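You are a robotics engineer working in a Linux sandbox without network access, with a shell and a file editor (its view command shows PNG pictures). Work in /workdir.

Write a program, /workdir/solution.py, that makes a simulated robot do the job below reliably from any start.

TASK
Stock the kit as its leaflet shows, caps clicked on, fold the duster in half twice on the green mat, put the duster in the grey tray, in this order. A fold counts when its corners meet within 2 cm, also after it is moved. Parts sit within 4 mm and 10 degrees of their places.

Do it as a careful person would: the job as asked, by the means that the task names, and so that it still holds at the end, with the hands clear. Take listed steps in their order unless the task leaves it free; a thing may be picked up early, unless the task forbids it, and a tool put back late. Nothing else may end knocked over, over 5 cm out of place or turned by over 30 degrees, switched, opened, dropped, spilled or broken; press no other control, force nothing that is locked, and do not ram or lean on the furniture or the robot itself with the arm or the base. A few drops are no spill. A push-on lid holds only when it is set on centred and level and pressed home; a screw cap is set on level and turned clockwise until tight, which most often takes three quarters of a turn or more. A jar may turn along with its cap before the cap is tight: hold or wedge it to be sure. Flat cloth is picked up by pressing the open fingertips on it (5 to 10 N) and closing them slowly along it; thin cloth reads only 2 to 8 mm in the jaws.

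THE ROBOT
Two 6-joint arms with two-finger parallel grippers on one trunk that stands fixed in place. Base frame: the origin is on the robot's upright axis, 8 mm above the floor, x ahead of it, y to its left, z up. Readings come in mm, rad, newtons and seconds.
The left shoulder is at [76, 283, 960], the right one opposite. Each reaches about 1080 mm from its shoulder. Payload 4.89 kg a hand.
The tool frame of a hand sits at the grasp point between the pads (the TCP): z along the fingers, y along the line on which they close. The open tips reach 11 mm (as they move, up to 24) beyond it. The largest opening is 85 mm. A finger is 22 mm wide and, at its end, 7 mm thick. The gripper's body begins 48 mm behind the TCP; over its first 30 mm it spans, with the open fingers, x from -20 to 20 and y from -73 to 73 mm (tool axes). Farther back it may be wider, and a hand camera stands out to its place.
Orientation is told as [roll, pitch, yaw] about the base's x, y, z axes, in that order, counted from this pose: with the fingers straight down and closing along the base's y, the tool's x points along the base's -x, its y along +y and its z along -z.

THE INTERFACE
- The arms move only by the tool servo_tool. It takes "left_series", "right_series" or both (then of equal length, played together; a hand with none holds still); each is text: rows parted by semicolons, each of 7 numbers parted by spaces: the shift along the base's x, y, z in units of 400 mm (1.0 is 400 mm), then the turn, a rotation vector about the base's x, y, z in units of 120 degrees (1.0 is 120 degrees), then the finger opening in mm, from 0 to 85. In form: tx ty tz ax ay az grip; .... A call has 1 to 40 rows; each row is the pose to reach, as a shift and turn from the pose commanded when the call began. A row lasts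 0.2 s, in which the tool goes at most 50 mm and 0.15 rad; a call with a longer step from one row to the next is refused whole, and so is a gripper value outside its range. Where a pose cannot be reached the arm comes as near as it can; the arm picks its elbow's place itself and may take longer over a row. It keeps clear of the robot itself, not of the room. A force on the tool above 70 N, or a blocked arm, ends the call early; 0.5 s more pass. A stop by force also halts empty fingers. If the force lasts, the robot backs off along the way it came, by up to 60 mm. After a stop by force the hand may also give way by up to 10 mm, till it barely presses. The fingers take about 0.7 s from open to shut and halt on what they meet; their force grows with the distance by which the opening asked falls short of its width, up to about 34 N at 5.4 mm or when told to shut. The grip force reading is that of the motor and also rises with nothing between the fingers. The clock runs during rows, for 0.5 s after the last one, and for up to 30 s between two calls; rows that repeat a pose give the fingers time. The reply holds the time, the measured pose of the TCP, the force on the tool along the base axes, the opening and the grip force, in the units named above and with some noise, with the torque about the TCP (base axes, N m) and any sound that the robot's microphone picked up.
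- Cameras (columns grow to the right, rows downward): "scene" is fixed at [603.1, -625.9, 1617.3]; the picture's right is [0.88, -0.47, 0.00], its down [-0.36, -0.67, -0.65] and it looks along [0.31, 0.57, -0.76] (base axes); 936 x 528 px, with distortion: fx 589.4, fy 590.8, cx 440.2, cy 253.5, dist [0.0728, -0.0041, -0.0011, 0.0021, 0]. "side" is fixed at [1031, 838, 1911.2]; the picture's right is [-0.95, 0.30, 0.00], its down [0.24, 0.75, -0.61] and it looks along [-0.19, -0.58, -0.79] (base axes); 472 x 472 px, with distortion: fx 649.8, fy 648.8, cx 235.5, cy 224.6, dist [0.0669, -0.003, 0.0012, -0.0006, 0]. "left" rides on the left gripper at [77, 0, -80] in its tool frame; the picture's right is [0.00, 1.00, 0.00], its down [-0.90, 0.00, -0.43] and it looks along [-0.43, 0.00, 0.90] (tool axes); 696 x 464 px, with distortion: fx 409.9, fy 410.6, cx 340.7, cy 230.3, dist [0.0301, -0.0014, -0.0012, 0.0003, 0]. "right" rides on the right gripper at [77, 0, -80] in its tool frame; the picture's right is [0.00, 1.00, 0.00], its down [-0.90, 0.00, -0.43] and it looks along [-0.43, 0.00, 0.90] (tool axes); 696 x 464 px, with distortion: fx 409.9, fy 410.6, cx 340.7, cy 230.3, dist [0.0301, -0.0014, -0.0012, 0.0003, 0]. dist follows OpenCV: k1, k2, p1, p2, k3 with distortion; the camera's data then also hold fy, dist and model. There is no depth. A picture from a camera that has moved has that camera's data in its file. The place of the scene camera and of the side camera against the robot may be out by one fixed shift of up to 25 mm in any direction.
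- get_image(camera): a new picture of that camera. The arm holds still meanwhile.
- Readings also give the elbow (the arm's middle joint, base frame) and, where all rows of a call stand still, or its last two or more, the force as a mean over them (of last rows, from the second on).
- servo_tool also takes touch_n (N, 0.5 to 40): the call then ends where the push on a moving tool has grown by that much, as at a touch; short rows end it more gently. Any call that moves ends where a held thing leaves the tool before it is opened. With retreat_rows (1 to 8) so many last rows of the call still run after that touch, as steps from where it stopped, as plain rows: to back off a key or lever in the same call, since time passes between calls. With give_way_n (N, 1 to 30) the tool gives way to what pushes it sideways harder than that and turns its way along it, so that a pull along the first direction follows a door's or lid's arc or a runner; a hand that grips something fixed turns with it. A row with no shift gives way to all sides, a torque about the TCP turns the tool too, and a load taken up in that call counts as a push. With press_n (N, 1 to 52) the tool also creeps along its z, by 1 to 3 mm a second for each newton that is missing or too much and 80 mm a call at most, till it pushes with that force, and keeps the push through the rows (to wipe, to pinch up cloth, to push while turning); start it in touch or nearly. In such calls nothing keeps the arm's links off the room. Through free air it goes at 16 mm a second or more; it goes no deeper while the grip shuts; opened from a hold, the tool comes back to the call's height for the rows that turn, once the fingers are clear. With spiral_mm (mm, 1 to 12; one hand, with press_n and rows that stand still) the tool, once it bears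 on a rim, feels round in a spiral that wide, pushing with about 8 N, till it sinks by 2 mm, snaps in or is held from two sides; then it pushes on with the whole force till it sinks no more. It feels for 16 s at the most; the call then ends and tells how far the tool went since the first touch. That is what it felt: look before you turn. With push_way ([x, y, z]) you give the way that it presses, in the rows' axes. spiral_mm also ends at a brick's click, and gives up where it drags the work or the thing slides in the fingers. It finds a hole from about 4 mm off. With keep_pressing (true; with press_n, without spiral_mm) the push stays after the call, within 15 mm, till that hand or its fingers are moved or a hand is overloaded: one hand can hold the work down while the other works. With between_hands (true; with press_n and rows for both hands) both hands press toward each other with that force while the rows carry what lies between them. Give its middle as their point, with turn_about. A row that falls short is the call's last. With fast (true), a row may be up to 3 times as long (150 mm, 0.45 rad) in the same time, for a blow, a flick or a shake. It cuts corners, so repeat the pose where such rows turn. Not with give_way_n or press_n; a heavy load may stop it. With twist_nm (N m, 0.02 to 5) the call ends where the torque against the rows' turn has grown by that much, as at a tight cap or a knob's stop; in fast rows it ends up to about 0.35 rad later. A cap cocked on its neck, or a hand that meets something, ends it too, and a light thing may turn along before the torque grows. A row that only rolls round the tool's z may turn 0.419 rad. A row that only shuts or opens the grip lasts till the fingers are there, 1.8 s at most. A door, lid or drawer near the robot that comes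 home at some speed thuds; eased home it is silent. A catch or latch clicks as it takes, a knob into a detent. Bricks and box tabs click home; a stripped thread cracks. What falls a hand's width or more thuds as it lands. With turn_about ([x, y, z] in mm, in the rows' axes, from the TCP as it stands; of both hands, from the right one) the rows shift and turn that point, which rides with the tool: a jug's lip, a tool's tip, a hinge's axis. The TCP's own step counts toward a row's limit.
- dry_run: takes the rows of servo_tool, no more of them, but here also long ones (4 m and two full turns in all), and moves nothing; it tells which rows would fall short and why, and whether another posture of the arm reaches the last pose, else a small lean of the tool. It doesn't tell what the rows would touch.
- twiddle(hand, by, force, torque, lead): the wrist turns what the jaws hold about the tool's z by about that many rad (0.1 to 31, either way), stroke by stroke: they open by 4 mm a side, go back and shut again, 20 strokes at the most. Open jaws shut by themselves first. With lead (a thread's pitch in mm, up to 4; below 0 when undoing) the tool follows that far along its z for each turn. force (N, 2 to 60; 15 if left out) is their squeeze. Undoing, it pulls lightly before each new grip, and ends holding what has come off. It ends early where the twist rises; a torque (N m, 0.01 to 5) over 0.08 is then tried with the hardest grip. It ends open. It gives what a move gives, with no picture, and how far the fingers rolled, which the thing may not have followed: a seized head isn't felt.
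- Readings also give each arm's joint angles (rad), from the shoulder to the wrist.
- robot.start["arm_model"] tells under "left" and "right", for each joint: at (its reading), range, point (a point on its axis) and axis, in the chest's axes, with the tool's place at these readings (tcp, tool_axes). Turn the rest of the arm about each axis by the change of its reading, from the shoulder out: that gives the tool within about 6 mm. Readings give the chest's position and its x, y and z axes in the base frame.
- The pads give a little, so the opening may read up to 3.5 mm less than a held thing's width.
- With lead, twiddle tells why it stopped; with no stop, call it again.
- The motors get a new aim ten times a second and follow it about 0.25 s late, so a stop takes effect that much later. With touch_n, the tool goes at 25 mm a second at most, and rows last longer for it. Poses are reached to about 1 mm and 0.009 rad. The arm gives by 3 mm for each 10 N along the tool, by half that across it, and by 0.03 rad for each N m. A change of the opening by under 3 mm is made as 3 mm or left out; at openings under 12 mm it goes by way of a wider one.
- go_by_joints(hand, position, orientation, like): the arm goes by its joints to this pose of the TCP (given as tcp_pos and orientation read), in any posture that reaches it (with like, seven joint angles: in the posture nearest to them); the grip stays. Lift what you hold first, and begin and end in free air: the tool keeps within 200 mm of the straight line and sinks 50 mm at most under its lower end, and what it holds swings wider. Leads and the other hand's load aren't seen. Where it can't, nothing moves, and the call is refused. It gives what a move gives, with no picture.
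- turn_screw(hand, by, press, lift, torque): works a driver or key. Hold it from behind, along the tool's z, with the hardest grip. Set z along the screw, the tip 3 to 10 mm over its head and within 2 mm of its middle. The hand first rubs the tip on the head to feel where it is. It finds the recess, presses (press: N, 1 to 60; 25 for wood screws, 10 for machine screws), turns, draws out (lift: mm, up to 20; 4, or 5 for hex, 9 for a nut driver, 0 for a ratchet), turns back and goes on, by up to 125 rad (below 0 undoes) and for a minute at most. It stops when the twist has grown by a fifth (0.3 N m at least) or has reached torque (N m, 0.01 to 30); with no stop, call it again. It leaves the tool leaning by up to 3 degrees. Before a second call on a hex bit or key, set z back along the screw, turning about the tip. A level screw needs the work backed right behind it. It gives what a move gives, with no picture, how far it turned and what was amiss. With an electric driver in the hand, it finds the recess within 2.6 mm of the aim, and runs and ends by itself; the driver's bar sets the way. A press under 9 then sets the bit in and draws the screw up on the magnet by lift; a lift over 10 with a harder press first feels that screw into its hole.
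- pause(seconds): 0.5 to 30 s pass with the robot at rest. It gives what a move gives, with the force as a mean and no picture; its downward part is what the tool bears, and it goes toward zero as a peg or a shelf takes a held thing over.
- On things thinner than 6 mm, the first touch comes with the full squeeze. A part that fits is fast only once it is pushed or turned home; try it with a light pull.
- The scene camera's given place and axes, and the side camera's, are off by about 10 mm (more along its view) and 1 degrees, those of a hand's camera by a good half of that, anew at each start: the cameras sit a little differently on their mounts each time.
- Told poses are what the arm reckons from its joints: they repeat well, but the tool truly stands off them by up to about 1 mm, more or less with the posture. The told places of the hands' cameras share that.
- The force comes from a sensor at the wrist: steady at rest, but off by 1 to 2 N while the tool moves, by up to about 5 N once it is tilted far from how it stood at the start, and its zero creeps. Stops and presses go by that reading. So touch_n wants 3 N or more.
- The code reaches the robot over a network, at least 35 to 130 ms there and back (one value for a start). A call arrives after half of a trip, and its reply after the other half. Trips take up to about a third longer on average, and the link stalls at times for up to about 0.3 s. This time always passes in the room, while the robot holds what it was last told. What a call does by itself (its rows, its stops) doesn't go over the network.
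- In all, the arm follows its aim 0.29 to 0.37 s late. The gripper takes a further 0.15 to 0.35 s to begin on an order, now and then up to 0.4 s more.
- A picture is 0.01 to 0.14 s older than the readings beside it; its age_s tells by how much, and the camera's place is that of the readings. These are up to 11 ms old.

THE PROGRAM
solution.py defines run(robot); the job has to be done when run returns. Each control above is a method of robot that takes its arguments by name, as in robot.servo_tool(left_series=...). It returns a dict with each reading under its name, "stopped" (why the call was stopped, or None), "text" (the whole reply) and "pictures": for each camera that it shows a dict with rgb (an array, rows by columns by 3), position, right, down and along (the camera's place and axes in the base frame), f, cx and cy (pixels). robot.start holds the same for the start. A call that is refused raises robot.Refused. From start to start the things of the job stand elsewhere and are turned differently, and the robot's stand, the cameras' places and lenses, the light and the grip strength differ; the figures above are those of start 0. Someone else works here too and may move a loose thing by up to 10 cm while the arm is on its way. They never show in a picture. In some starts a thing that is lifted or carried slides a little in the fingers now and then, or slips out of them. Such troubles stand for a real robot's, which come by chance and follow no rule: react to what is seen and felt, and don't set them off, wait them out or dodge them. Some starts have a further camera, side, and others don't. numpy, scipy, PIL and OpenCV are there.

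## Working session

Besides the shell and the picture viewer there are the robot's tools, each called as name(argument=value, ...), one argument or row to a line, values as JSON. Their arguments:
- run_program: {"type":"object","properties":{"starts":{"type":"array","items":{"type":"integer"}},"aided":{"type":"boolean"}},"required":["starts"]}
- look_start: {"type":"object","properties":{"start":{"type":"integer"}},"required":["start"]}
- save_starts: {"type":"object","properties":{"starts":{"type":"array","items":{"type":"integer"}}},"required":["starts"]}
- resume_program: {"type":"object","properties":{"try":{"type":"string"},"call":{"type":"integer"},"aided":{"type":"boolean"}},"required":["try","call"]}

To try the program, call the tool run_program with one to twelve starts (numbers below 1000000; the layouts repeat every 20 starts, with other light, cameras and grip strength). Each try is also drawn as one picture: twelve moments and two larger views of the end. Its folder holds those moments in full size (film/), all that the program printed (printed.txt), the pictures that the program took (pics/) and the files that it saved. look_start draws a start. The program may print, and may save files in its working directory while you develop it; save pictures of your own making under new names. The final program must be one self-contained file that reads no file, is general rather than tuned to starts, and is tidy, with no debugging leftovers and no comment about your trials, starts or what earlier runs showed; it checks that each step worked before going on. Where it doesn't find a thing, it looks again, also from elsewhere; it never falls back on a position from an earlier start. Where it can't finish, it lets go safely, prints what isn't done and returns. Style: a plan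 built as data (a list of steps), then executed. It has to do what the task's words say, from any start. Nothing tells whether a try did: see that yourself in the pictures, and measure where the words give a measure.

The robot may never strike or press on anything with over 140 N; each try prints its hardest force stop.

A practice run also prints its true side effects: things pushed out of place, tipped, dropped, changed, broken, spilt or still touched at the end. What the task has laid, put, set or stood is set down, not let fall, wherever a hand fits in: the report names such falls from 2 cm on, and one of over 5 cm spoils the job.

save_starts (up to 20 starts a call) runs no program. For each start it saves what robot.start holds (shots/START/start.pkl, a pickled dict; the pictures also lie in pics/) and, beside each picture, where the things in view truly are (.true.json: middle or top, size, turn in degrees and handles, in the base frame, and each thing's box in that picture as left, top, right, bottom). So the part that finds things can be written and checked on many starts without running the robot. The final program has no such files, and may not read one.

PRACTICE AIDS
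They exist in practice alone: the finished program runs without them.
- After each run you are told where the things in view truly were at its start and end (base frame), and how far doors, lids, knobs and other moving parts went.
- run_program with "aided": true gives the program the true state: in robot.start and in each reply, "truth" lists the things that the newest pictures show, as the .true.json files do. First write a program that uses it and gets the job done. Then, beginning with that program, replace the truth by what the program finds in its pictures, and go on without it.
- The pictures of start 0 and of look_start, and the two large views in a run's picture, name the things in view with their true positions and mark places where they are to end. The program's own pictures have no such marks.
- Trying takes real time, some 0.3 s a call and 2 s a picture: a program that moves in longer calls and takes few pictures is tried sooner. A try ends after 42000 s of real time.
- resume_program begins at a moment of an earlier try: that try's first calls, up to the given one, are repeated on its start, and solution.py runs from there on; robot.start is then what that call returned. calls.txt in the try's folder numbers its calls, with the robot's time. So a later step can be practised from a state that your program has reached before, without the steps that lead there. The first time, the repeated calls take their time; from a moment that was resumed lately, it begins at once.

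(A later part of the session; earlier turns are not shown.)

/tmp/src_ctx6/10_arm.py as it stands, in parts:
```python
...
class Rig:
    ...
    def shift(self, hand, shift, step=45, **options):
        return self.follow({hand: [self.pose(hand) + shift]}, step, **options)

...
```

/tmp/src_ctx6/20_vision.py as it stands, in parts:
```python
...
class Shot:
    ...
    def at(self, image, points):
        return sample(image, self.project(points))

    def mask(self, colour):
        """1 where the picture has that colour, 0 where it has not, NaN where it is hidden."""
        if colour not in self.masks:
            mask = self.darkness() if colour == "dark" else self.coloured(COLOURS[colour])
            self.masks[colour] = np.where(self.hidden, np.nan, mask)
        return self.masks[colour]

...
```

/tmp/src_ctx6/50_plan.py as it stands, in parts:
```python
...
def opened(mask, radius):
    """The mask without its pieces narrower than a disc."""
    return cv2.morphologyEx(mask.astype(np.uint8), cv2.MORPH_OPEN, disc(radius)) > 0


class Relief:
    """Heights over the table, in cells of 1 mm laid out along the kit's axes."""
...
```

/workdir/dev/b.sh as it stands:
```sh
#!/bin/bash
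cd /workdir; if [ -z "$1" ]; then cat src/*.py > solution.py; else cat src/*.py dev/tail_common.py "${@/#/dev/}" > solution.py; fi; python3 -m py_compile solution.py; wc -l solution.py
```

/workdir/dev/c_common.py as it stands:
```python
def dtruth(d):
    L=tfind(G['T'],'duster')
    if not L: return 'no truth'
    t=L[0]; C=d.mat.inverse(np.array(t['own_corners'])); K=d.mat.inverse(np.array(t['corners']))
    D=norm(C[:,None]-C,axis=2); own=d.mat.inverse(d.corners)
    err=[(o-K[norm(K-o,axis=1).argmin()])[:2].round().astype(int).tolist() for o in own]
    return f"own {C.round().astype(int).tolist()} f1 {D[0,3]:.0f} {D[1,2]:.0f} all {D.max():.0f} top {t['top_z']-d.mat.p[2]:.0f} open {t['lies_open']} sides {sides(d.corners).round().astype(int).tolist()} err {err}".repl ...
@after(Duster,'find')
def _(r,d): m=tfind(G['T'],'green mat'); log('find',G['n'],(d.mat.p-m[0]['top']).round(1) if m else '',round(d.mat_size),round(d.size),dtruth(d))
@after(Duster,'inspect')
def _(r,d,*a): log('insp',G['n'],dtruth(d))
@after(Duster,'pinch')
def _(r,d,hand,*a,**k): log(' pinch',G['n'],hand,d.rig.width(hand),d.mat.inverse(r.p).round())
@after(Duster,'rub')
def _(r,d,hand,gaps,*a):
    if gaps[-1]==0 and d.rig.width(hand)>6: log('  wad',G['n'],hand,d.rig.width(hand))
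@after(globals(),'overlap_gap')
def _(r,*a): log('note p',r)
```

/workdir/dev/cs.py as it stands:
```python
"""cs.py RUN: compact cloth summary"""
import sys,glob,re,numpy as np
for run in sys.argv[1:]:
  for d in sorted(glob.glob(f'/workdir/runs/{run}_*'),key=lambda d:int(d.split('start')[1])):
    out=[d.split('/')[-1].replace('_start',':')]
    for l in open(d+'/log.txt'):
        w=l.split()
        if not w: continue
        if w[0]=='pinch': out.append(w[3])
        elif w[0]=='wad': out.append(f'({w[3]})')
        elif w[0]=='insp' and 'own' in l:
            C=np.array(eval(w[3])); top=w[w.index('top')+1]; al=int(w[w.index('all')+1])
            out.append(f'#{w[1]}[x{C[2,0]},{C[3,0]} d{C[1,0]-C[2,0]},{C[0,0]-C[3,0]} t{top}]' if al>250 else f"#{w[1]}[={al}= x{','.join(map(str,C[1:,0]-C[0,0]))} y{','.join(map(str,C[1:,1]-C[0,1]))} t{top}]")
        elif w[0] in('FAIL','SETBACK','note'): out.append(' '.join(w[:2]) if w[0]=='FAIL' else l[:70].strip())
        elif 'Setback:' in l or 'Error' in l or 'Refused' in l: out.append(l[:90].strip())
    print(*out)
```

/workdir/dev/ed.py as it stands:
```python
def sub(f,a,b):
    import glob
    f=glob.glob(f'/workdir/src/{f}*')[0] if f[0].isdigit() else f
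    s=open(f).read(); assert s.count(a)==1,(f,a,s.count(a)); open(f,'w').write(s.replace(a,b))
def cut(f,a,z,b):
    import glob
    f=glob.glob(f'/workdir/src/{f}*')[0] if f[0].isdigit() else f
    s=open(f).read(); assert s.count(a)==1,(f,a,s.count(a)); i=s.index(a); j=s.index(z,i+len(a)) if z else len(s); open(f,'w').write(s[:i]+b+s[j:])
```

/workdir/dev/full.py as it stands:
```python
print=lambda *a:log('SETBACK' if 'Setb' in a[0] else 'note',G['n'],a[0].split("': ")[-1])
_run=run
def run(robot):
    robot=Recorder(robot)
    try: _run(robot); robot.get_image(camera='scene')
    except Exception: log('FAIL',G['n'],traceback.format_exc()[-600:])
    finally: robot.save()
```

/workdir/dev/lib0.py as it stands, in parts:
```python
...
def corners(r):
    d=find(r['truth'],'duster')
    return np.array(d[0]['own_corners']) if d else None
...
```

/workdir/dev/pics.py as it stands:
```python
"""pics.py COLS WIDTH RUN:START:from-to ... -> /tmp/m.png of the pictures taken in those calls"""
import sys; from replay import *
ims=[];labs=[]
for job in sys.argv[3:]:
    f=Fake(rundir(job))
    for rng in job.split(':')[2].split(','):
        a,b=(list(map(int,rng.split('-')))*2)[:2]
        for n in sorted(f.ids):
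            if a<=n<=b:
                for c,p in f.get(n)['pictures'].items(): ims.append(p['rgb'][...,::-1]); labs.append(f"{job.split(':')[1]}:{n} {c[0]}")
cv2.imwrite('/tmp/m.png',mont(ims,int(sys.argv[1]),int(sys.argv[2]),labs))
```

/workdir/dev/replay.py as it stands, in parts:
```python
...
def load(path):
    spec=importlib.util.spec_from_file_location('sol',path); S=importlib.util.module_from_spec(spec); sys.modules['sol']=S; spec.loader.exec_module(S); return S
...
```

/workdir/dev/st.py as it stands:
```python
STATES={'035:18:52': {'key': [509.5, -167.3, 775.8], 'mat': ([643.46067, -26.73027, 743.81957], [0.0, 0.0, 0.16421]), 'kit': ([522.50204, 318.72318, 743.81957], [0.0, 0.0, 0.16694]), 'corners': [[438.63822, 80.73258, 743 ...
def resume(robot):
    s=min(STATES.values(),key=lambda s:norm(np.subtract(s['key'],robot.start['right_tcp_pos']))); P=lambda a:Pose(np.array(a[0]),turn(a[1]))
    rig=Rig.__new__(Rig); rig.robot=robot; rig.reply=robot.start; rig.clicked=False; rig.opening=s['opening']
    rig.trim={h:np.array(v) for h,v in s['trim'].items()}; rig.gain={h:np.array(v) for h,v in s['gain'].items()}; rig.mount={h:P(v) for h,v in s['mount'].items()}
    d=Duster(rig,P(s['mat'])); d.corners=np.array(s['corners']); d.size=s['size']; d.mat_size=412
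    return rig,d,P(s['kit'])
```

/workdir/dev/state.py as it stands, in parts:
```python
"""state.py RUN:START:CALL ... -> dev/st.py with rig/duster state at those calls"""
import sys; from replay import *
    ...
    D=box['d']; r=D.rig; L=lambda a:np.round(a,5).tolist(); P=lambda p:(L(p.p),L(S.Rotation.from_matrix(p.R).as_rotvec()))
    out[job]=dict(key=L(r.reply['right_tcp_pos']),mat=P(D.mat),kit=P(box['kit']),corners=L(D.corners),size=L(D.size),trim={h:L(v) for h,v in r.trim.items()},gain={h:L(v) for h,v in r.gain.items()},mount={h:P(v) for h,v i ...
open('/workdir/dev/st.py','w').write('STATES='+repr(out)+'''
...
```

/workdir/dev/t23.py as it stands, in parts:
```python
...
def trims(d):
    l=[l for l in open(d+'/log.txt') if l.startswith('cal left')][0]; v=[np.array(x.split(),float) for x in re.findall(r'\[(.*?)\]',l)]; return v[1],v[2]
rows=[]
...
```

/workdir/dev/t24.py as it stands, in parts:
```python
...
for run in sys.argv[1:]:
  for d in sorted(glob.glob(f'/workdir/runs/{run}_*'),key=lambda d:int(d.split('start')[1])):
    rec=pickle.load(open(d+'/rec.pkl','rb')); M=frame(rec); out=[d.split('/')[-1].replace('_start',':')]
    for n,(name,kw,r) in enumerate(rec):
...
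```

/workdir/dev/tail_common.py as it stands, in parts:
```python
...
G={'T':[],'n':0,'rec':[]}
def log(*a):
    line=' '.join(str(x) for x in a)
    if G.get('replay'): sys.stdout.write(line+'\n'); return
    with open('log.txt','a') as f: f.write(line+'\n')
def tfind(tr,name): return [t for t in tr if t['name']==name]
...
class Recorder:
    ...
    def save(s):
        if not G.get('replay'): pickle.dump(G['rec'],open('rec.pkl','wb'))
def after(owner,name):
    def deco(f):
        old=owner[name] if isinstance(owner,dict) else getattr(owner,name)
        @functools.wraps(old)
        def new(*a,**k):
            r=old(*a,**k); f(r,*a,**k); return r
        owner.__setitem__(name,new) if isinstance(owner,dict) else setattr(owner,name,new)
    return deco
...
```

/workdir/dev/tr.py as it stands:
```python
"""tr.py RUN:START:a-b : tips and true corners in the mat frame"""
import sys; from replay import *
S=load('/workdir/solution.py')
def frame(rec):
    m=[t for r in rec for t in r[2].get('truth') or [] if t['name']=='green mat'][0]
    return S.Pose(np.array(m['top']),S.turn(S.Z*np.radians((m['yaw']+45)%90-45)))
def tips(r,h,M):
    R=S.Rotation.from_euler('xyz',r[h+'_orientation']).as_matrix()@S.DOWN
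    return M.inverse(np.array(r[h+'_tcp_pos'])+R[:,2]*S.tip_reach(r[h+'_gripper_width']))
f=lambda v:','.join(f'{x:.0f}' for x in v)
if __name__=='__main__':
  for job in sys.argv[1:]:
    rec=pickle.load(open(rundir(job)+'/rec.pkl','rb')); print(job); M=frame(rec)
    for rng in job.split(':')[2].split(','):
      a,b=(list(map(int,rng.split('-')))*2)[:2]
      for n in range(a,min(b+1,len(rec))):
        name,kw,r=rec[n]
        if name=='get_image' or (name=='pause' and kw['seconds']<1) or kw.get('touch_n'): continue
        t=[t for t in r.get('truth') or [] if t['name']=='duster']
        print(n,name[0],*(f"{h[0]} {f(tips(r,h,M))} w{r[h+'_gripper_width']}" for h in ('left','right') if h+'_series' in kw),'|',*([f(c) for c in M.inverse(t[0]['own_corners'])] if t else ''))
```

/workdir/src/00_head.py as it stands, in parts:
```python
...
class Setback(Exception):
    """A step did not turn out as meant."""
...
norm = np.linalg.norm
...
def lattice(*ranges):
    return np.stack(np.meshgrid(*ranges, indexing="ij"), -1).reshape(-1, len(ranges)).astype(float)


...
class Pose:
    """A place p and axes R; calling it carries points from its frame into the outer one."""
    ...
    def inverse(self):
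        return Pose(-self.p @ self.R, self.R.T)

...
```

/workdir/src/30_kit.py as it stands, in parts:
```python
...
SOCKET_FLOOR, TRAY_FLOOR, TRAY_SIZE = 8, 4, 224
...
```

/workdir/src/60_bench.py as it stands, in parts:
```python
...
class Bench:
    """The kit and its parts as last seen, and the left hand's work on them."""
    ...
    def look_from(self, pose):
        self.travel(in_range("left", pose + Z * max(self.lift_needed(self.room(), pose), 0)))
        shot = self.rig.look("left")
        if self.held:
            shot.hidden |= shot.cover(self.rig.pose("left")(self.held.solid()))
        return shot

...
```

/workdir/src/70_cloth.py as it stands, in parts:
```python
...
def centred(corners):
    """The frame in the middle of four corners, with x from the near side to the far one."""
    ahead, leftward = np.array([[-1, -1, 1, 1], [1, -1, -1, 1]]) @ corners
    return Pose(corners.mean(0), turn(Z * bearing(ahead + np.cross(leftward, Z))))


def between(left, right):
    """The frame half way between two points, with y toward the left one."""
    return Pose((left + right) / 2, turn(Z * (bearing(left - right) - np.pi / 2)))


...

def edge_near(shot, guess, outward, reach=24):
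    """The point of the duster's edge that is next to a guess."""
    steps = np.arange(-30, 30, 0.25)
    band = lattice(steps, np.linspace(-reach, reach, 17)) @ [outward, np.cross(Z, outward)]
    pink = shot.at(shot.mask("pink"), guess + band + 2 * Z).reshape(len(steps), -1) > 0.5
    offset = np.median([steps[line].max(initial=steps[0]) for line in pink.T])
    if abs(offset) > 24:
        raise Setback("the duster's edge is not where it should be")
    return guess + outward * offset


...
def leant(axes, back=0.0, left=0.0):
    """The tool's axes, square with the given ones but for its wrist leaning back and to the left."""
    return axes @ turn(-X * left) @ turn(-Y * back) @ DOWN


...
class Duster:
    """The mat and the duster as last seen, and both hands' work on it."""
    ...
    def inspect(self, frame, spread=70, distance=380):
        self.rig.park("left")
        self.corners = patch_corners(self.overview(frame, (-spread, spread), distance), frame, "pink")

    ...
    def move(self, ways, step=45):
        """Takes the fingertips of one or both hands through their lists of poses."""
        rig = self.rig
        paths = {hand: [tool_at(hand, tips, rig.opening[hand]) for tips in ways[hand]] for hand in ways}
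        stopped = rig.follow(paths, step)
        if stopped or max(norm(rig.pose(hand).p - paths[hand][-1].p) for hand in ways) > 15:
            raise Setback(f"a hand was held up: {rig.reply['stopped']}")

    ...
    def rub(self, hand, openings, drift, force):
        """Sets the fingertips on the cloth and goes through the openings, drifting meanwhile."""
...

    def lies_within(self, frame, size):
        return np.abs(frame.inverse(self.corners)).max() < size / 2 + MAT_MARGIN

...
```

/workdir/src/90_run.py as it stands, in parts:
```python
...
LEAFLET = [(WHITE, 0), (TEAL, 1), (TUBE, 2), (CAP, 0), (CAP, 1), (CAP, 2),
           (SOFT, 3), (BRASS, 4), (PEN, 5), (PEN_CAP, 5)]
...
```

```bash
cd /workdir/dev; python3 cs.py 044
```

```text
044:10 2.7 2.7 #322[x-206,-204 d1,2 t11] note p 8.75 note p 12.0 3.6 (6.9) 6.9 #358[=8= x-3,-3,-1 y-2,-6,-6 t27] 4.8 (6.9) 3.3 #389[=10= x-2,4,3 y0,-8,-7 t33] note 391 The job is done.
044:18 2.6 2.6 #339[x-202,-204 d-4,4 t15] note p 5.75 note p 7.25 note p 7.75 note p 8.0 note p 8.25 note p 7.75 SETBACK 382 the left hand gets no hold of both layers #391[x-202,-204 d-7,4 t15] note p 7.75 note p 8.0 note p 8.0 note p 7.5 note p 8.5 note p 8.0 SETBACK 434 the left hand gets no hold of both layers #443[x-202,-204 d-7,3 t15] note p 8.5 note p 7.5 note p 8.5 note p 8.5 note p 8.5 note p 8.75 SETBACK 486 the left hand gets no hold of both layers #495[x-202,-204 d-7,3 t15] note p 8.25 note p 8.125 note p 8.25 note p 8.25 note p 8.25 note p 9.0 SETBACK 538 the left hand gets no hold of both layers note 542 Not done: fold the duster in half again; lay the duster in th
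044:102 SETBACK 139 the left hand was held up: stopped in row 5 (left hand): t 2.9 2.9 #359[x-201,-198 d-4,0 t16] note p 9.75 3.6 (6.8) 6.8 #388[=20= x-16,-9,3 y1,-11,-5 t25] 3.1 3.1 #416[=20= x-16,-5,3 y-1,-13,-3 t26] note 418 The job is done.
044:107 2.8 2.8 #352[x-204,-201 d2,2 t14] note p 12.75 4.0 2.4 #381[=11= x-4,-1,-4 y-9,-9,-5 t25] (6.8) (6.4) (8.8) 4.8 3.6 #418[=23= x-15,-6,-7 y16,-1,0 t26] note 420 The job is done.
044:113 2.9 2.3 #323[x-196,-199 d-4,2 t16] note p 10.25 4.3 (6.8) 6.8 #352[=11= x-4,-3,0 y-4,-10,-7 t19] 5.9 (6.8) 4.3 #383[=9= x1,2,0 y-5,-8,-5 t17] note 385 The job is done.
044:119 SETBACK 153 the bottle cap is not in the jaws 2.8 2.8 #377[x-203,-204 d2,3 t12] note p 12.5 4.5 (6.4) 6.4 #406[=18= x-17,-11,-11 y-4,-8,-7 t28] (7.6) 5.9 3.9 #437[=34= x-28,-15,-14 y18,0,1 t28] note 439 The job is done.
```

```bash
cd /workdir/dev; ls ../runs | tail -7 | tr '\n' ' '; rm -f /tmp/m.png; python3 tr.py 044:119:380-437 044:107:370-418 044:102:362-388; python3 pics.py 5 380 044:119:400-437 044:107:376-418 044:102:382-416
```

```text
043_start5 044_start10 044_start102 044_start107 044_start113 044_start119 044_start18 044:119:380-437
382 s l -203,34,16 w36.4 | -202,203,3 -202,-132,2 -204,-128,1 -205,200,1
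384 s l -203,33,3 w4.5 | -216,189,3 -212,-122,3 -211,-121,1 -217,186,1
385 s l -203,35,29 w4.5 | -220,185,3 -216,-114,3 -213,-116,1 -218,184,1
388 s l -204,34,7 w4.5 | -220,185,3 -216,-115,3 -213,-116,1 -218,184,1
389 s r -2,36,70 w36.1 | -220,185,3 -216,-115,3 -213,-116,1 -218,184,1
392 s r -46,36,15 w36.1 | -220,185,3 -216,-115,3 -213,-116,1 -218,184,1
394 s r -46,36,1 w6.4 | -219,186,3 -211,-116,3 -213,-115,1 -218,184,1
395 s l -153,-53,167 w3.9 r 5,-53,164 w2.0 | -139,-57,14 -161,-72,26 -154,-69,14 -152,-61,15
396 p | -139,-55,14 -161,-69,25 -154,-66,13 -152,-59,14
397 s l -153,171,12 w3.9 r 5,171,11 w2.0 | -142,25,1 -160,20,5 -154,16,2 -153,17,1
398 s l -153,170,11 w3.9 r 6,170,11 w2.0 | -142,25,1 -160,21,5 -154,16,2 -153,18,1
399 s l -203,177,164 w26.0 r 56,177,164 w26.0 | -143,26,1 -160,22,5 -154,18,2 -154,19,1
400 s l -144,641,297 w26.0 | -143,26,1 -160,22,5 -154,18,2 -154,19,1
401 s r -119,107,275 w85.1 | -143,26,1 -160,22,5 -154,18,2 -154,19,1
404 s r 21,107,275 w85.1 | -143,26,1 -160,22,5 -154,18,2 -154,19,1
407 s r -260,-453,310 w85.1 | -143,26,1 -160,22,5 -154,18,2 -154,19,1
408 s l 60,366,193 w26.0 | -143,26,1 -160,22,5 -154,18,2 -154,19,1
411 s l -145,640,297 w26.0 | -143,26,1 -160,22,5 -154,18,2 -154,19,1
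412 s l -133,177,79 w29.1 | -143,26,1 -160,22,5 -154,18,2 -154,19,1
415 s l -145,177,15 w29.1 | -143,26,1 -160,22,5 -154,18,2 -154,19,1
417 s l -145,165,4 w7.6 | -143,26,1 -160,21,5 -154,17,2 -154,19,1
418 s l -145,163,11 w15.1 | -143,26,1 -160,21,5 -154,17,2 -154,19,1
420 s l -145,164,4 w5.9 | -143,26,1 -160,23,4 -154,17,2 -154,19,1
421 s l -145,164,7 w4.5 | -143,26,1 -162,26,4 -154,17,2 -154,19,1
422 s r 23,172,79 w27.7 | -143,26,1 -163,26,4 -154,17,2 -154,19,1
425 s r -12,173,15 w27.7 | -143,26,1 -163,26,3 -154,17,2 -154,19,1
427 s r -12,161,2 w3.9 | -143,26,1 -164,28,3 -155,17,2 -154,19,1
428 s r -13,157,5 w3.1 | -143,26,1 -164,28,3 -155,17,2 -154,19,1
429 s l -141,412,16 w3.9 r -6,411,17 w3.1 | -145,266,4 -176,285,6 -161,265,6 -160,268,4
430 s l -190,421,170 w30.0 r 44,420,170 w30.5 | -149,277,4 -177,295,5 -164,277,6 -163,279,4
431 s l -144,641,297 w30.0 | -149,277,4 -177,295,5 -164,277,6 -163,279,4
432 s r -113,357,276 w85.1 | -149,277,4 -177,295,5 -164,277,6 -163,279,4
435 s r -7,323,273 w85.1 | -149,277,4 -177,295,5 -164,277,6 -163,279,4
044:107:370-418
370 s l -157,-53,168 w3.6 r 2,-55,166 w2.0 | -147,-49,14 -158,-73,22 -154,-58,14 -158,-51,14
371 p | -147,-51,14 -158,-71,22 -152,-62,14 -157,-55,14
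372 s l -154,170,12 w3.6 r 5,169,12 w2.4 | -150,23,1 -154,16,6 -151,15,4 -154,18,3
373 s l -155,171,11 w3.6 r 4,169,12 w2.4 | -152,28,1 -156,20,6 -154,18,4 -156,23,3
374 s l -204,177,165 w25.6 r 55,174,165 w26.4 | -154,33,1 -159,24,6 -156,24,4 -158,28,3
375 s l -264,745,300 w25.6 | -154,33,1 -159,24,6 -156,24,4 -158,28,3
376 s r -122,107,276 w85.2 | -154,33,1 -159,24,6 -156,24,4 -158,28,3
379 s r 19,105,276 w85.2 | -154,33,1 -159,24,6 -156,24,4 -158,28,3
382 s r -92,-341,311 w85.2 | -154,33,1 -159,24,6 -156,24,4 -158,28,3
383 s l 60,365,194 w25.6 | -154,33,1 -159,24,6 -156,24,4 -158,28,3
386 s l -264,745,299 w25.6 | -154,33,1 -159,24,6 -156,24,4 -158,28,3
387 s l -137,179,80 w28.4 | -154,33,1 -159,24,6 -156,24,4 -158,28,3
390 s l -147,182,16 w28.4 | -154,33,1 -159,24,6 -156,24,4 -158,28,3
392 s l -146,169,5 w6.8 | -154,33,1 -159,25,6 -156,24,4 -158,28,3
393 s l -147,168,12 w14.8 | -154,33,1 -159,25,6 -156,24,4 -158,28,3
395 s l -145,169,5 w6.4 | -154,33,1 -159,25,6 -156,24,4 -158,28,3
396 s l -147,167,12 w15.6 | -154,33,1 -159,25,6 -156,24,4 -158,28,3
398 s l -146,168,3 w8.8 | -154,33,1 -159,28,6 -156,24,4 -158,28,3
399 s l -147,168,10 w14.8 | -154,33,1 -161,29,6 -157,24,4 -158,28,3
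401 s l -146,167,6 w4.8 | -154,33,1 -164,36,6 -157,24,4 -158,28,3
402 s l -147,168,8 w4.8 | -154,33,1 -164,37,6 -157,24,4 -158,28,3
403 s r 23,176,80 w27.6 | -154,33,1 -164,37,6 -157,24,4 -158,28,3
406 s r -12,175,16 w27.6 | -154,33,1 -164,37,6 -157,24,4 -158,28,3
408 s r -12,163,2 w3.6 | -154,33,1 -164,37,6 -156,24,4 -158,28,3
409 s r -12,159,6 w3.6 | -154,33,1 -164,37,6 -156,24,4 -158,28,3
410 s l -141,411,17 w4.4 r -5,411,16 w3.6 | -143,269,5 -158,287,10 -148,268,8 -149,270,6
411 s l -192,419,170 w29.6 r 45,418,171 w30.4 | -146,277,5 -161,293,10 -152,276,8 -153,277,6
412 s l -263,745,300 w29.6 | -146,277,5 -161,293,10 -152,276,8 -153,277,6
413 s r -108,359,276 w85.2 | -146,277,5 -161,293,10 -152,276,8 -153,277,6
416 s r 28,354,276 w85.2 | -146,277,5 -161,293,10 -152,276,8 -153,277,6
044:102:362-388
364 s l -202,39,16 w36.0 | -200,205,3 -205,-131,2 -202,-128,1 -200,200,1
366 s l -201,37,4 w3.6 | -216,191,3 -229,-113,1 -212,-119,2 -214,187,1
367 s l -203,40,28 w3.1 | -217,191,3 -235,-104,1 -219,-114,2 -214,187,1
370 s l -202,38,7 w3.1 | -217,191,3 -234,-106,1 -219,-114,2 -214,187,1
371 s r -5,29,69 w36.0 | -217,191,3 -234,-106,1 -219,-114,2 -214,187,1
374 s r -52,30,16 w36.0 | -217,191,3 -234,-106,1 -219,-114,2 -214,187,1
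376 s r -51,29,1 w6.8 | -209,192,4 -226,-109,3 -219,-114,1 -213,187,1
377 s l -150,-53,168 w3.1 r 1,-51,165 w1.9 | -150,-52,15 -163,-73,27 -162,-72,9 -156,-52,11
378 p | -151,-49,15 -162,-73,26 -163,-68,8 -156,-49,11
379 s l -151,171,12 w3.1 r 1,172,13 w2.9 | -148,23,1 -164,24,5 -156,11,4 -145,18,2
380 s l -151,171,12 w3.1 r 1,172,12 w3.1 | -148,24,1 -165,26,5 -157,13,3 -146,19,2
381 s l -201,176,164 w26.4 r 51,178,163 w25.9 | -147,25,1 -163,26,5 -156,14,2 -145,20,2
382 s l -319,732,293 w26.4 | -147,25,1 -163,26,5 -156,14,2 -145,20,2
383 s r -120,107,276 w84.8 | -147,25,1 -163,26,5 -156,14,2 -145,20,2
386 s r 19,108,276 w84.8 | -147,25,1 -163,26,5 -156,14,2 -145,20,2
```

View /tmp/m.png

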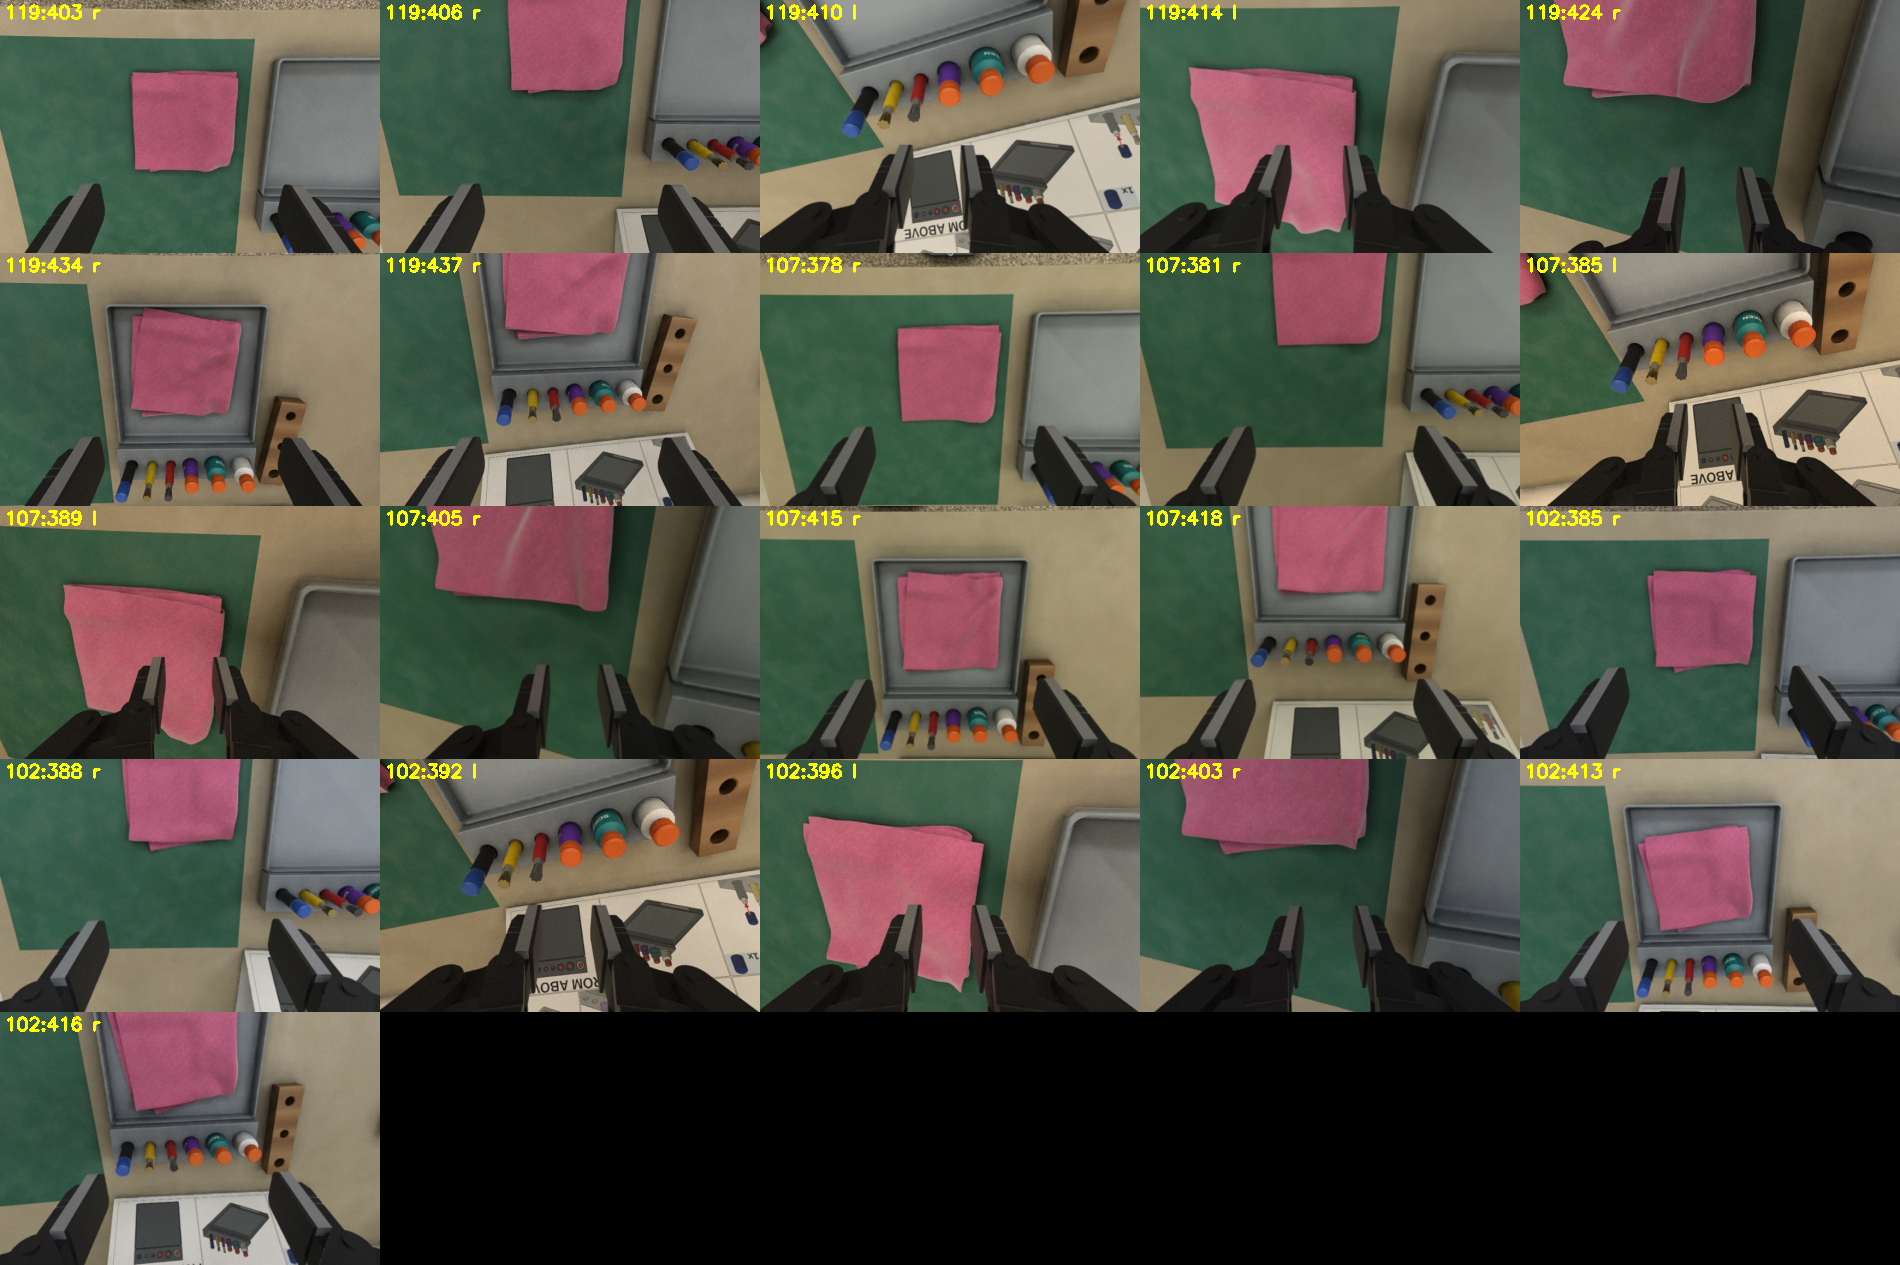

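```bash
cd /workdir/dev && python3 - <<'E'
from ed import *
sub('state.py',"kit=P(box['kit'])","kit=P(getattr(box['kit'],'kit',box['kit'])),full=bool(getattr(box['kit'],'stacks',[0])[0]),grips={h:P(v) for h,v in D.grips.items()}")
sub('state.py',"d=Duster(rig,P(s['mat'])); d.corners","""b=Bench(rig); b.kit=P(s['kit']); b.clutter=Relief(b.kit)
    for kind,i in LEAFLET*s['full']: b.stacks[i].append(kind)
    d=Duster(rig,b); d.grips={h:P(v) for h,v in s['grips'].items()}; d.mat=P(s['mat']); d.corners""")
sub('state.py',"def resume(robot):","""def run(robot):
    robot=Recorder(robot)
    try: rig,d,kit=resume(robot); test(rig,d,kit)
    except Exception: log('FAIL',G['n'],traceback.format_exc()[-400:]); [robot.get_image(camera=c) for c in ('left','right','scene')]
    finally: robot.save()
def resume(robot):""")
sub('70','def edge_near','''def notch_near(shot, guess, outward, sideways):
    """Of layered corners close to a guess, the one that sticks out most across each of two edges."""
    span, ways = np.arange(-45, 45, 0.5), np.array([outward, sideways])
    grid = lattice(span, span)
    pink = shot.at(shot.mask("pink"), guess + grid @ ways + 3 * Z) > 0.5
    grid = grid[opened(pink.reshape(len(span), -1), 2).ravel()]
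    if not len(grid):
        raise Setback("the duster's corner is not where it should be")
    return guess + grid[np.argmax(grid @ [[3, 1], [1, 3]], 0)] @ ways


def edge_near''')
sub('70','    def lies_within','''    def square_up(self, floor):
        """Strokes the top layer till its corner lies on the others; gives how far they stay apart."""
        axes, hand = centred(self.corners).R, "right"
        (ahead, leftward, _), corner = axes.T, self.corners[1] + Z * floor
        self.rig.opening[hand] = 14
        for _ in range(4):
            shot = self.look_from(hand, Pose(corner + 60 * ahead + 70 * Z, leant(axes, -0.15)))
            top, rest = notch_near(shot, corner, -ahead, -leftward)
            if norm(rest - top) < 9:
                break
            self.move({hand: [Pose(top + 32 * (ahead + leftward) + up * Z, leant(axes)) for up in (50, 18)]})
            self.rub(hand, [14] * 7, 0.85 * (rest - top), 4)
            self.rig.shift(hand, 40 * Z)
        return norm(rest - top)

    def lies_within''')
open('c_common.py','a').write('''
@after(globals(),'notch_near')
def _(r,shot,g,o,s):
    L=tfind(G['T'],'duster'); C=np.array(L[0]['own_corners']) if L else np.zeros((4,3)); W=-np.array([o,s]).T; f=lambda v:str((v@W).round().astype(int).tolist()).replace(' ','')
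    log('note N',f(r[0]-r[1]),'=%.0f='%norm(C[:,None]-C,axis=2).max(),f(C[1:]-C[0]))
''')
open('x.py','w').write('def test(rig,d,kit): d.square_up(TRAY_FLOOR); d.inspect(kit)\n')
E
time python3 state.py 044:119:437 044:107:418 044:102:416 043:10:119 044:119:406 044:107:381 044:18:339; ./b.sh c_common.py st.py x.py; head -3 ../runs/044_start119/calls.txt | cut -c1-200; tail -5 ../runs/044_start119/calls.txt | cut -c1-120
```

```text
1683 solution.py
1 3.5 s servo_tool
2 6.7 s servo_tool
3 7.8 s pause
436 730.2 s pause
437 730.3 s get_image
438 731.5 s servo_tool
439 737.0 s servo_tool
440 737.2 s get_image
real	3m19.875s
user	3m13.488s
sys	0m5.049s
```

resume_program(
  try="044_start119",
  call=437,
  aided=true,
)

```text
start 119: the program ran to its end; ended at 750 s after 17 calls; force stops 0; side effects: none; picture: runs/045_start119/film.png
truly, at the start (base frame, mm): contact cleaner bottle middle [438.0, 512.0, 779.0], turned 43.0 degrees; screen cleaner bottle middle [536.0, 595.0, 779.0], turned -32.0 degrees; swab tube middle [542.0, 537.0, 779.0], turned 141.0 degrees; soft brush middle [614.0, 462.0, 797.0], turned -91.0 degrees; brass brush middle [674.0, 461.0, 797.0], turned -91.0 degrees; contact pen middle [734.0, 460.0, 794.0], turned -91.0 degrees; bottle cap middle [779.0, 569.0, 748.0], turned -127.0 degrees; bottle cap middle [710.0, 597.0, 748.0], turned -176.0 degrees; bottle cap middle [461.0, 447.0, 748.0], turned 112.0 degrees; pen cap middle [446.0, 622.0, 748.0], turned 98.0 degrees; duster middle [670.0, -63.0, 741.0], its own corners [[466.0, 49.0, 741.0], [550.0, -268.0, 740.0], [871.0, -169.0, 740.0], [791.0, 122.0, 740.0]], 97% lying open; green mat top [670.0, -72.0, 739.0], turned -84.0 degrees; grey tray top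 [569.0, 279.0, 743.0], turned -84.0 degrees; small microphone middle [437.0, 683.0, 753.0], turned -87.0 degrees; small microphone middle [549.0, 695.0, 753.0], turned -82.0 degrees; cleaning kit middle [601.0, 283.0, 759.0], turned -84.0 degrees
truly, at the end (base frame, mm): contact cleaner bottle middle [708.0, 387.0, 787.0], turned 75.0 degrees; screen cleaner bottle middle [713.0, 343.0, 787.0], turned -146.0 degrees; swab tube middle [718.0, 301.0, 787.0], turned 31.0 degrees; soft brush middle [721.0, 266.0, 799.0], turned -175.0 degrees; brass brush middle [724.0, 235.0, 799.0], turned -169.0 degrees; contact pen middle [728.0, 198.0, 796.0], turned -171.0 degrees; bottle cap middle [713.0, 343.0, 824.0], turned 162.0 degrees; bottle cap middle [708.0, 387.0, 824.0], turned -146.0 degrees; bottle cap middle [718.0, 301.0, 824.0], turned 29.0 degrees; pen cap middle [728.0, 198.0, 837.0], turned -149.0 degrees; duster middle [553.0, 271.0, 748.0], its own corners [[493.0, 188.0, 743.0], [473.0, 187.0, 747.0], [480.0, 182.0, 745.0], [479.0, 188.0, 743.0]], 25% lying open; green mat top [670.0, -72.0, 739.0], turned -84.0 degrees; grey tray top [569.0, 279.0, 743.0], turned -84.0 degrees; cleaning kit middle [601.0, 283.0, 759.0], turned -84.0 degrees; small microphone middle [437.0, 683.0, 753.0], turned -87.0 degrees; brush holder middle [674.0, 461.0, 753.0], turned -91.0 degrees
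```

resume_program(
  try="043_start10",
  call=119,
  aided=true,
)

```text
start 10: the program ran to its end; ended at 254 s after 10 calls; force stops 0; side effects: none; picture: runs/046_start10/film.png
truly, at the start (base frame, mm): contact cleaner bottle middle [713.0, 219.0, 785.0], turned 66.0 degrees; screen cleaner bottle middle [917.0, 216.0, 785.0], turned -80.0 degrees; swab tube middle [872.0, 149.0, 785.0], turned -129.0 degrees; soft brush middle [765.0, 110.0, 803.0], turned -106.0 degrees; brass brush middle [823.0, 93.0, 803.0], turned -106.0 degrees; contact pen middle [880.0, 76.0, 800.0], turned -106.0 degrees; bottle cap middle [650.0, 214.0, 754.0], turned 172.0 degrees; bottle cap middle [638.0, 115.0, 754.0], turned -44.0 degrees; bottle cap middle [586.0, 118.0, 754.0], turned -67.0 degrees; pen cap middle [565.0, -3.0, 754.0], turned 73.0 degrees; duster middle [700.0, -451.0, 747.0], its own corners [[545.0, -277.0, 747.0], [518.0, -603.0, 746.0], [853.0, -618.0, 746.0], [876.0, -317.0, 746.0]], 96% lying open; green mat top [695.0, -442.0, 745.0], turned -102.0 degrees; grey tray top [708.0, -77.0, 749.0], turned -102.0 degrees; cleaning kit middle [739.0, -84.0, 765.0], turned -102.0 degrees; small microphone middle [708.0, 348.0, 760.0], turned -105.0 degrees; brush holder middle [823.0, 93.0, 759.0], turned -106.0 degrees
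truly, at the end (base frame, mm): contact cleaner bottle middle [713.0, 219.0, 785.0], turned 66.0 degrees; screen cleaner bottle middle [917.0, 216.0, 785.0], turned -80.0 degrees; swab tube middle [872.0, 149.0, 785.0], turned -129.0 degrees; soft brush middle [765.0, 110.0, 803.0], turned -106.0 degrees; brass brush middle [823.0, 93.0, 803.0], turned -106.0 degrees; contact pen middle [880.0, 76.0, 800.0], turned -106.0 degrees; bottle cap middle [650.0, 214.0, 754.0], turned 172.0 degrees; bottle cap middle [638.0, 115.0, 754.0], turned -44.0 degrees; bottle cap middle [586.0, 118.0, 754.0], turned -67.0 degrees; pen cap middle [565.0, -3.0, 754.0], turned 73.0 degrees; duster middle [701.0, -96.0, 753.0], its own corners [[618.0, -169.0, 750.0], [608.0, -138.0, 755.0], [616.0, -175.0, 761.0], [620.0, -176.0, 758.0]], 27% lying open; green mat top [695.0, -442.0, 745.0], turned -102.0 degrees; grey tray top [708.0, -77.0, 749.0], turned -102.0 degrees; cleaning kit middle [739.0, -84.0, 765.0], turned -102.0 degrees; brush holder middle [823.0, 93.0, 759.0], turned -106.0 degrees; cleaning kit leaflet middle [1099.0, -158.0, 878.0], turned -102.0 degrees
```

```bash
cd /workdir/dev; rm -f /tmp/m.png; python3 cs.py 045 046; python3 pics.py 5 380 045:119:1-40 046:10:1-40
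```

```text
045:119 note N [-14,18] =34= [[-30,16],[-15,-2],[-14,0]] note N [-7,5] =20= [[-20,-1],[-13,-6],[-14,0]] #17[=20= x-20,-14,-14 y1,-5,1 t28]
046:10 note N [-1,1] =40= [[-13,30],[-1,-6],[3,-7]] #10[=40= x-17,-1,3 y29,-6,-6 t26]
```

View /tmp/m.png

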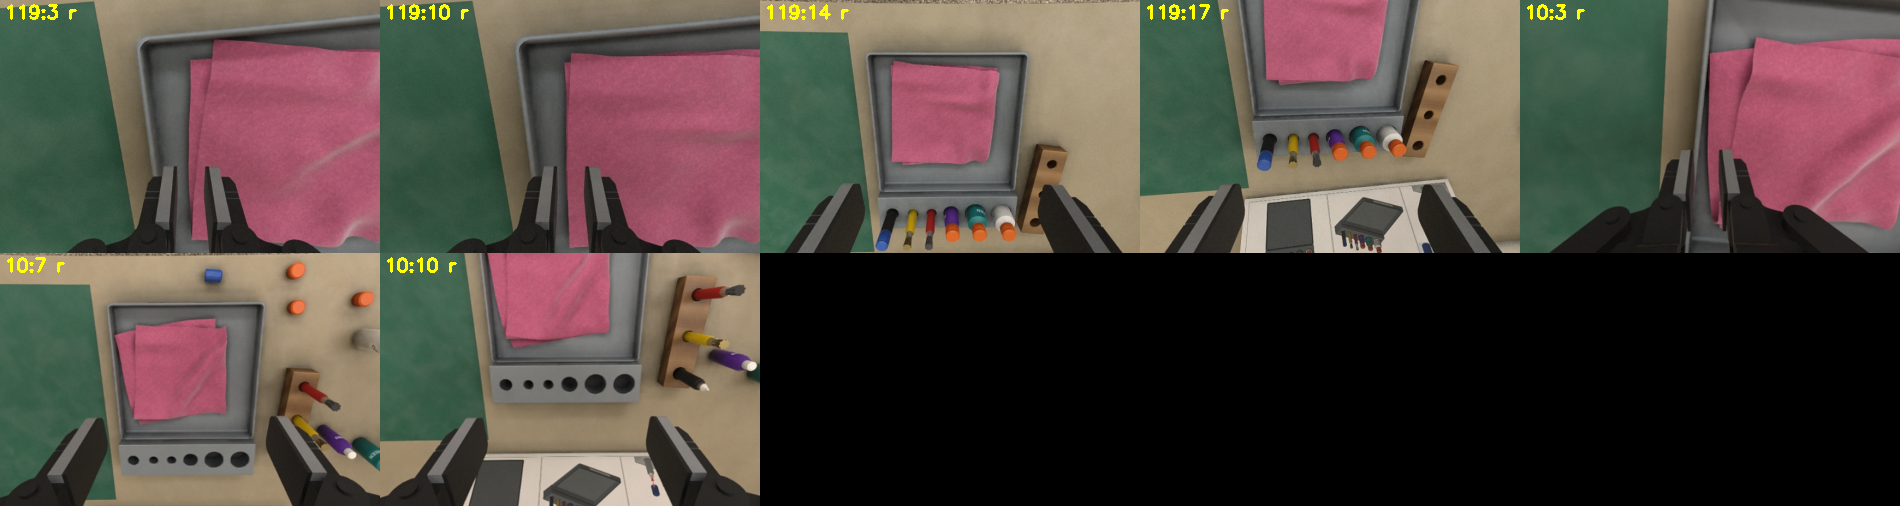

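```bash
cd /workdir/dev && cat > t26.py <<'E'
import sys,glob; from tr import *
for run in sys.argv[1:]:
  for d in sorted(glob.glob(f'/workdir/runs/{run}_*'),key=lambda d:int(d.split('start')[1])):
    rec=pickle.load(open(d+'/rec.pkl','rb')); M=frame(rec)
    L=[l.split() for l in open(d+'/log.txt') if l.split() and l.split()[0] in('insp','pinch')]
    I=[i for i,l in enumerate(L) if l[0]=='insp']
    if len(I)<2 or I[1]-I[0]<3 or L[I[1]-1][2]!='right': continue
    C=lambda n:M.inverse([t for r in rec[:n+1] for t in r[2].get('truth') or [] if t['name']=='duster'][-1]['own_corners'])
    a,l,r,b=(int(L[i][1]) for i in (I[0],I[1]-2,I[1]-1,I[1])); c=C(a); e=C(b)
    if np.ptp(e[:,1])>100: continue
    F=S.between(c[[0,3]].mean(0),c[[1,2]].mean(0)); N=F.inverse(tips(rec[l][2],'left',M)); A=F.inverse(tips(rec[r][2],'right',M))
    print(d.split('/')[-1].replace('_start',':'),'N',f(N[:2]),'A',f(A[:2]),'w',L[I[1]-2][3],L[I[1]-1][3],'f1',f((c[0]-c[3])[:2]),f((c[1]-c[2])[:2]),'| dx near',f((C(l+1)-c)[:,0]),'dy',f((C(l+1)-c)[:,1]),'| dx far',f((C(r)-C(l+1))[:,0]),'| x',f(e[:,0]-e[2:,0].mean()),'y',f(e[:,1]-e[2:,1].mean()))
E
python3 t26.py 035 036 037 038 042 043 044
```

```text
035:5 N -1,0 A 144,-4 w 3.2 2.0 f1 -4,1 -3,1 | dx near -16,-17,-16,-11 dy -17,17,14,-10 | dx far 8,7,1,0 | x -5,-2,2,-2 y 34,3,0,-0
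035:10 N -1,0 A 146,-4 w 3.3 2.1 f1 1,1 2,-2 | dx near -22,-21,-12,-14 dy -22,22,11,-14 | dx far 7,5,1,1 | x -9,-6,1,-1 y 33,6,-0,0
035:13 N 0,0 A 145,-0 w 3.1 4.9 f1 0,0 -0,1 | dx near -20,-19,-16,-13 dy -16,19,14,-12 | dx far 6,9,2,0 | x -4,-3,-1,1 y 36,1,-1,1
035:27 N 2,-2 A 144,-1 w 4.4 3.9 f1 -1,1 1,-1 | dx near -15,-13,-10,-14 dy -19,12,8,-15 | dx far 13,11,2,3 | x 15,-6,-11,11 y 17,5,-7,7
038:2 N -4,0 A 145,3 w 4.4 4.8 f1 -4,5 4,-4 | dx near -16,-16,-11,-13 dy -15,19,14,-12 | dx far 5,4,1,0 | x -7,-3,0,-0 y 11,-3,-3,3
038:5 N -2,-1 A 148,-2 w 3.6 4.1 f1 -1,3 -0,-1 | dx near -26,-22,-12,-13 dy -31,34,15,-11 | dx far 5,5,1,1 | x -11,-9,-0,0 y 25,11,-1,1
038:10 N 0,-2 A 142,2 w 2.7 2.4 f1 3,3 -0,-3 | dx near -21,-14,-10,-12 dy -20,14,9,-13 | dx far 10,15,0,0 | x 6,12,5,-5 y 7,-1,-1,1
038:13 N 1,-0 A 148,-1 w 3.8 4.9 f1 2,3 3,-2 | dx near -16,-16,-11,-11 dy -16,18,14,-12 | dx far 9,4,0,1 | x -3,-1,1,-1 y 11,-1,-2,2
038:18 N -2,-2 A 143,3 w 3.3 5.3 f1 -2,4 -1,-1 | dx near -17,-17,-15,-13 dy -16,19,14,-12 | dx far 8,8,1,0 | x 6,6,6,-6 y 11,-2,-4,4
042:0 N -2,2 A 158,-2 w 4.4 6.3 f1 -3,4 3,-2 | dx near -11,-15,-12,-11 dy -13,17,15,-11 | dx far 5,3,0,-0 | x 5,-1,2,-2 y 2,-0,-1,1
042:5 N -1,0 A 158,-4 w 3.6 6.8 f1 -2,3 0,-2 | dx near -12,-12,-10,-12 dy -12,15,14,-12 | dx far 5,5,0,-0 | x 7,-1,-1,1 y 2,-0,-1,1
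042:10 N -8,2 A 149,-12 w 4.5 3.6 f1 2,2 30,-3 | dx near -17,-22,-12,-8 dy -14,18,15,-8 | dx far 11,1,0,3 | x -4,-5,1,-1 y 7,5,1,-1
042:15 N -6,3 A 150,-2 w 4.1 7.6 f1 2,4 0,-4 | dx near -30,-12,-12,-14 dy -30,11,10,-12 | dx far 2,7,0,0 | x 17,14,2,-2 y 25,-10,1,-1
042:17 N -1,-1 A 156,-3 w 3.6 6.4 f1 -2,5 2,-2 | dx near -16,-17,-13,-13 dy -16,18,16,-13 | dx far 6,7,1,0 | x 2,-4,-2,2 y 3,0,-1,1
042:18 N -9,4 A 148,-5 w 3.6 5.9 f1 2,5 -12,2 | dx near -34,-23,-7,-28 dy -22,26,4,-24 | dx far 9,6,0,1 | x -9,-10,12,-12 y 13,7,-13,13
043:0 N -2,1 A 155,1 w 4.0 4.0 f1 1,3 4,-2 | dx near -12,-18,-14,-11 dy -12,19,17,-12 | dx far 5,4,3,2 | x -2,-3,-0,0 y 7,1,0,-0
043:5 N 2,0 A 159,-2 w 3.6 2.0 f1 1,2 2,-3 | dx near -14,-14,-11,-11 dy -14,19,16,-13 | dx far 6,8,0,1 | x 0,-2,2,-2 y 10,0,-1,1
043:10 N -6,1 A 151,-11 w 3.6 6.9 f1 3,4 25,-1 | dx near -15,-24,-15,-10 dy -12,17,16,-10 | dx far 7,0,0,1 | x 2,2,-3,3 y 9,6,-0,0
043:15 N -2,-2 A 154,5 w 4.9 7.6 f1 -12,3 5,-4 | dx near -17,-11,-6,-10 dy -17,12,8,-12 | dx far 5,9,3,1 | x -4,-5,-5,5 y 10,2,-1,1
043:17 N -1,-1 A 158,1 w 3.6 6.8 f1 5,6 1,-2 | dx near -13,-13,-11,-8 dy -13,16,14,-9 | dx far 1,9,2,0 | x -1,0,-3,3 y 7,0,-1,1
043:18 N 1,-1 A 153,-3 w 2.3 6.9 f1 6,4 -7,0 | dx near -22,-18,-11,-12 dy -18,18,10,-13 | dx far 7,12,0,0 | x -61,-45,-4,4 y 49,45,-7,7
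044:10 N 3,1 A 152,-4 w 3.6 6.9 f1 1,3 1,-2 | dx near -15,-19,-13,-12 dy -15,21,14,-13 | dx far 5,7,0,0 | x 2,-2,-1,1 y 6,4,-0,0
044:102 N 0,1 A 151,-5 w 3.6 6.8 f1 1,5 -4,-2 | dx near -17,-30,-17,-13 dy -13,27,15,-13 | dx far 8,9,0,1 | x 3,-13,-6,6 y 8,9,-3,3
044:107 N -1,-2 A 156,-2 w 4.0 2.4 f1 2,2 3,-4 | dx near -15,-13,-11,-13 dy -15,17,13,-14 | dx far 3,5,2,0 | x 3,-2,1,-1 y 8,-1,-2,2
044:113 N 0,1 A 155,-4 w 4.3 6.8 f1 2,5 -4,-1 | dx near -15,-23,-16,-9 dy -12,22,16,-8 | dx far 6,6,0,1 | x 2,-2,-2,2 y 8,5,-1,1
044:119 N 0,-2 A 157,-0 w 4.5 6.4 f1 3,4 2,-3 | dx near -18,-14,-10,-13 dy -18,18,12,-16 | dx far 1,5,0,0 | x 11,-6,-0,0 y 7,3,-0,0
```

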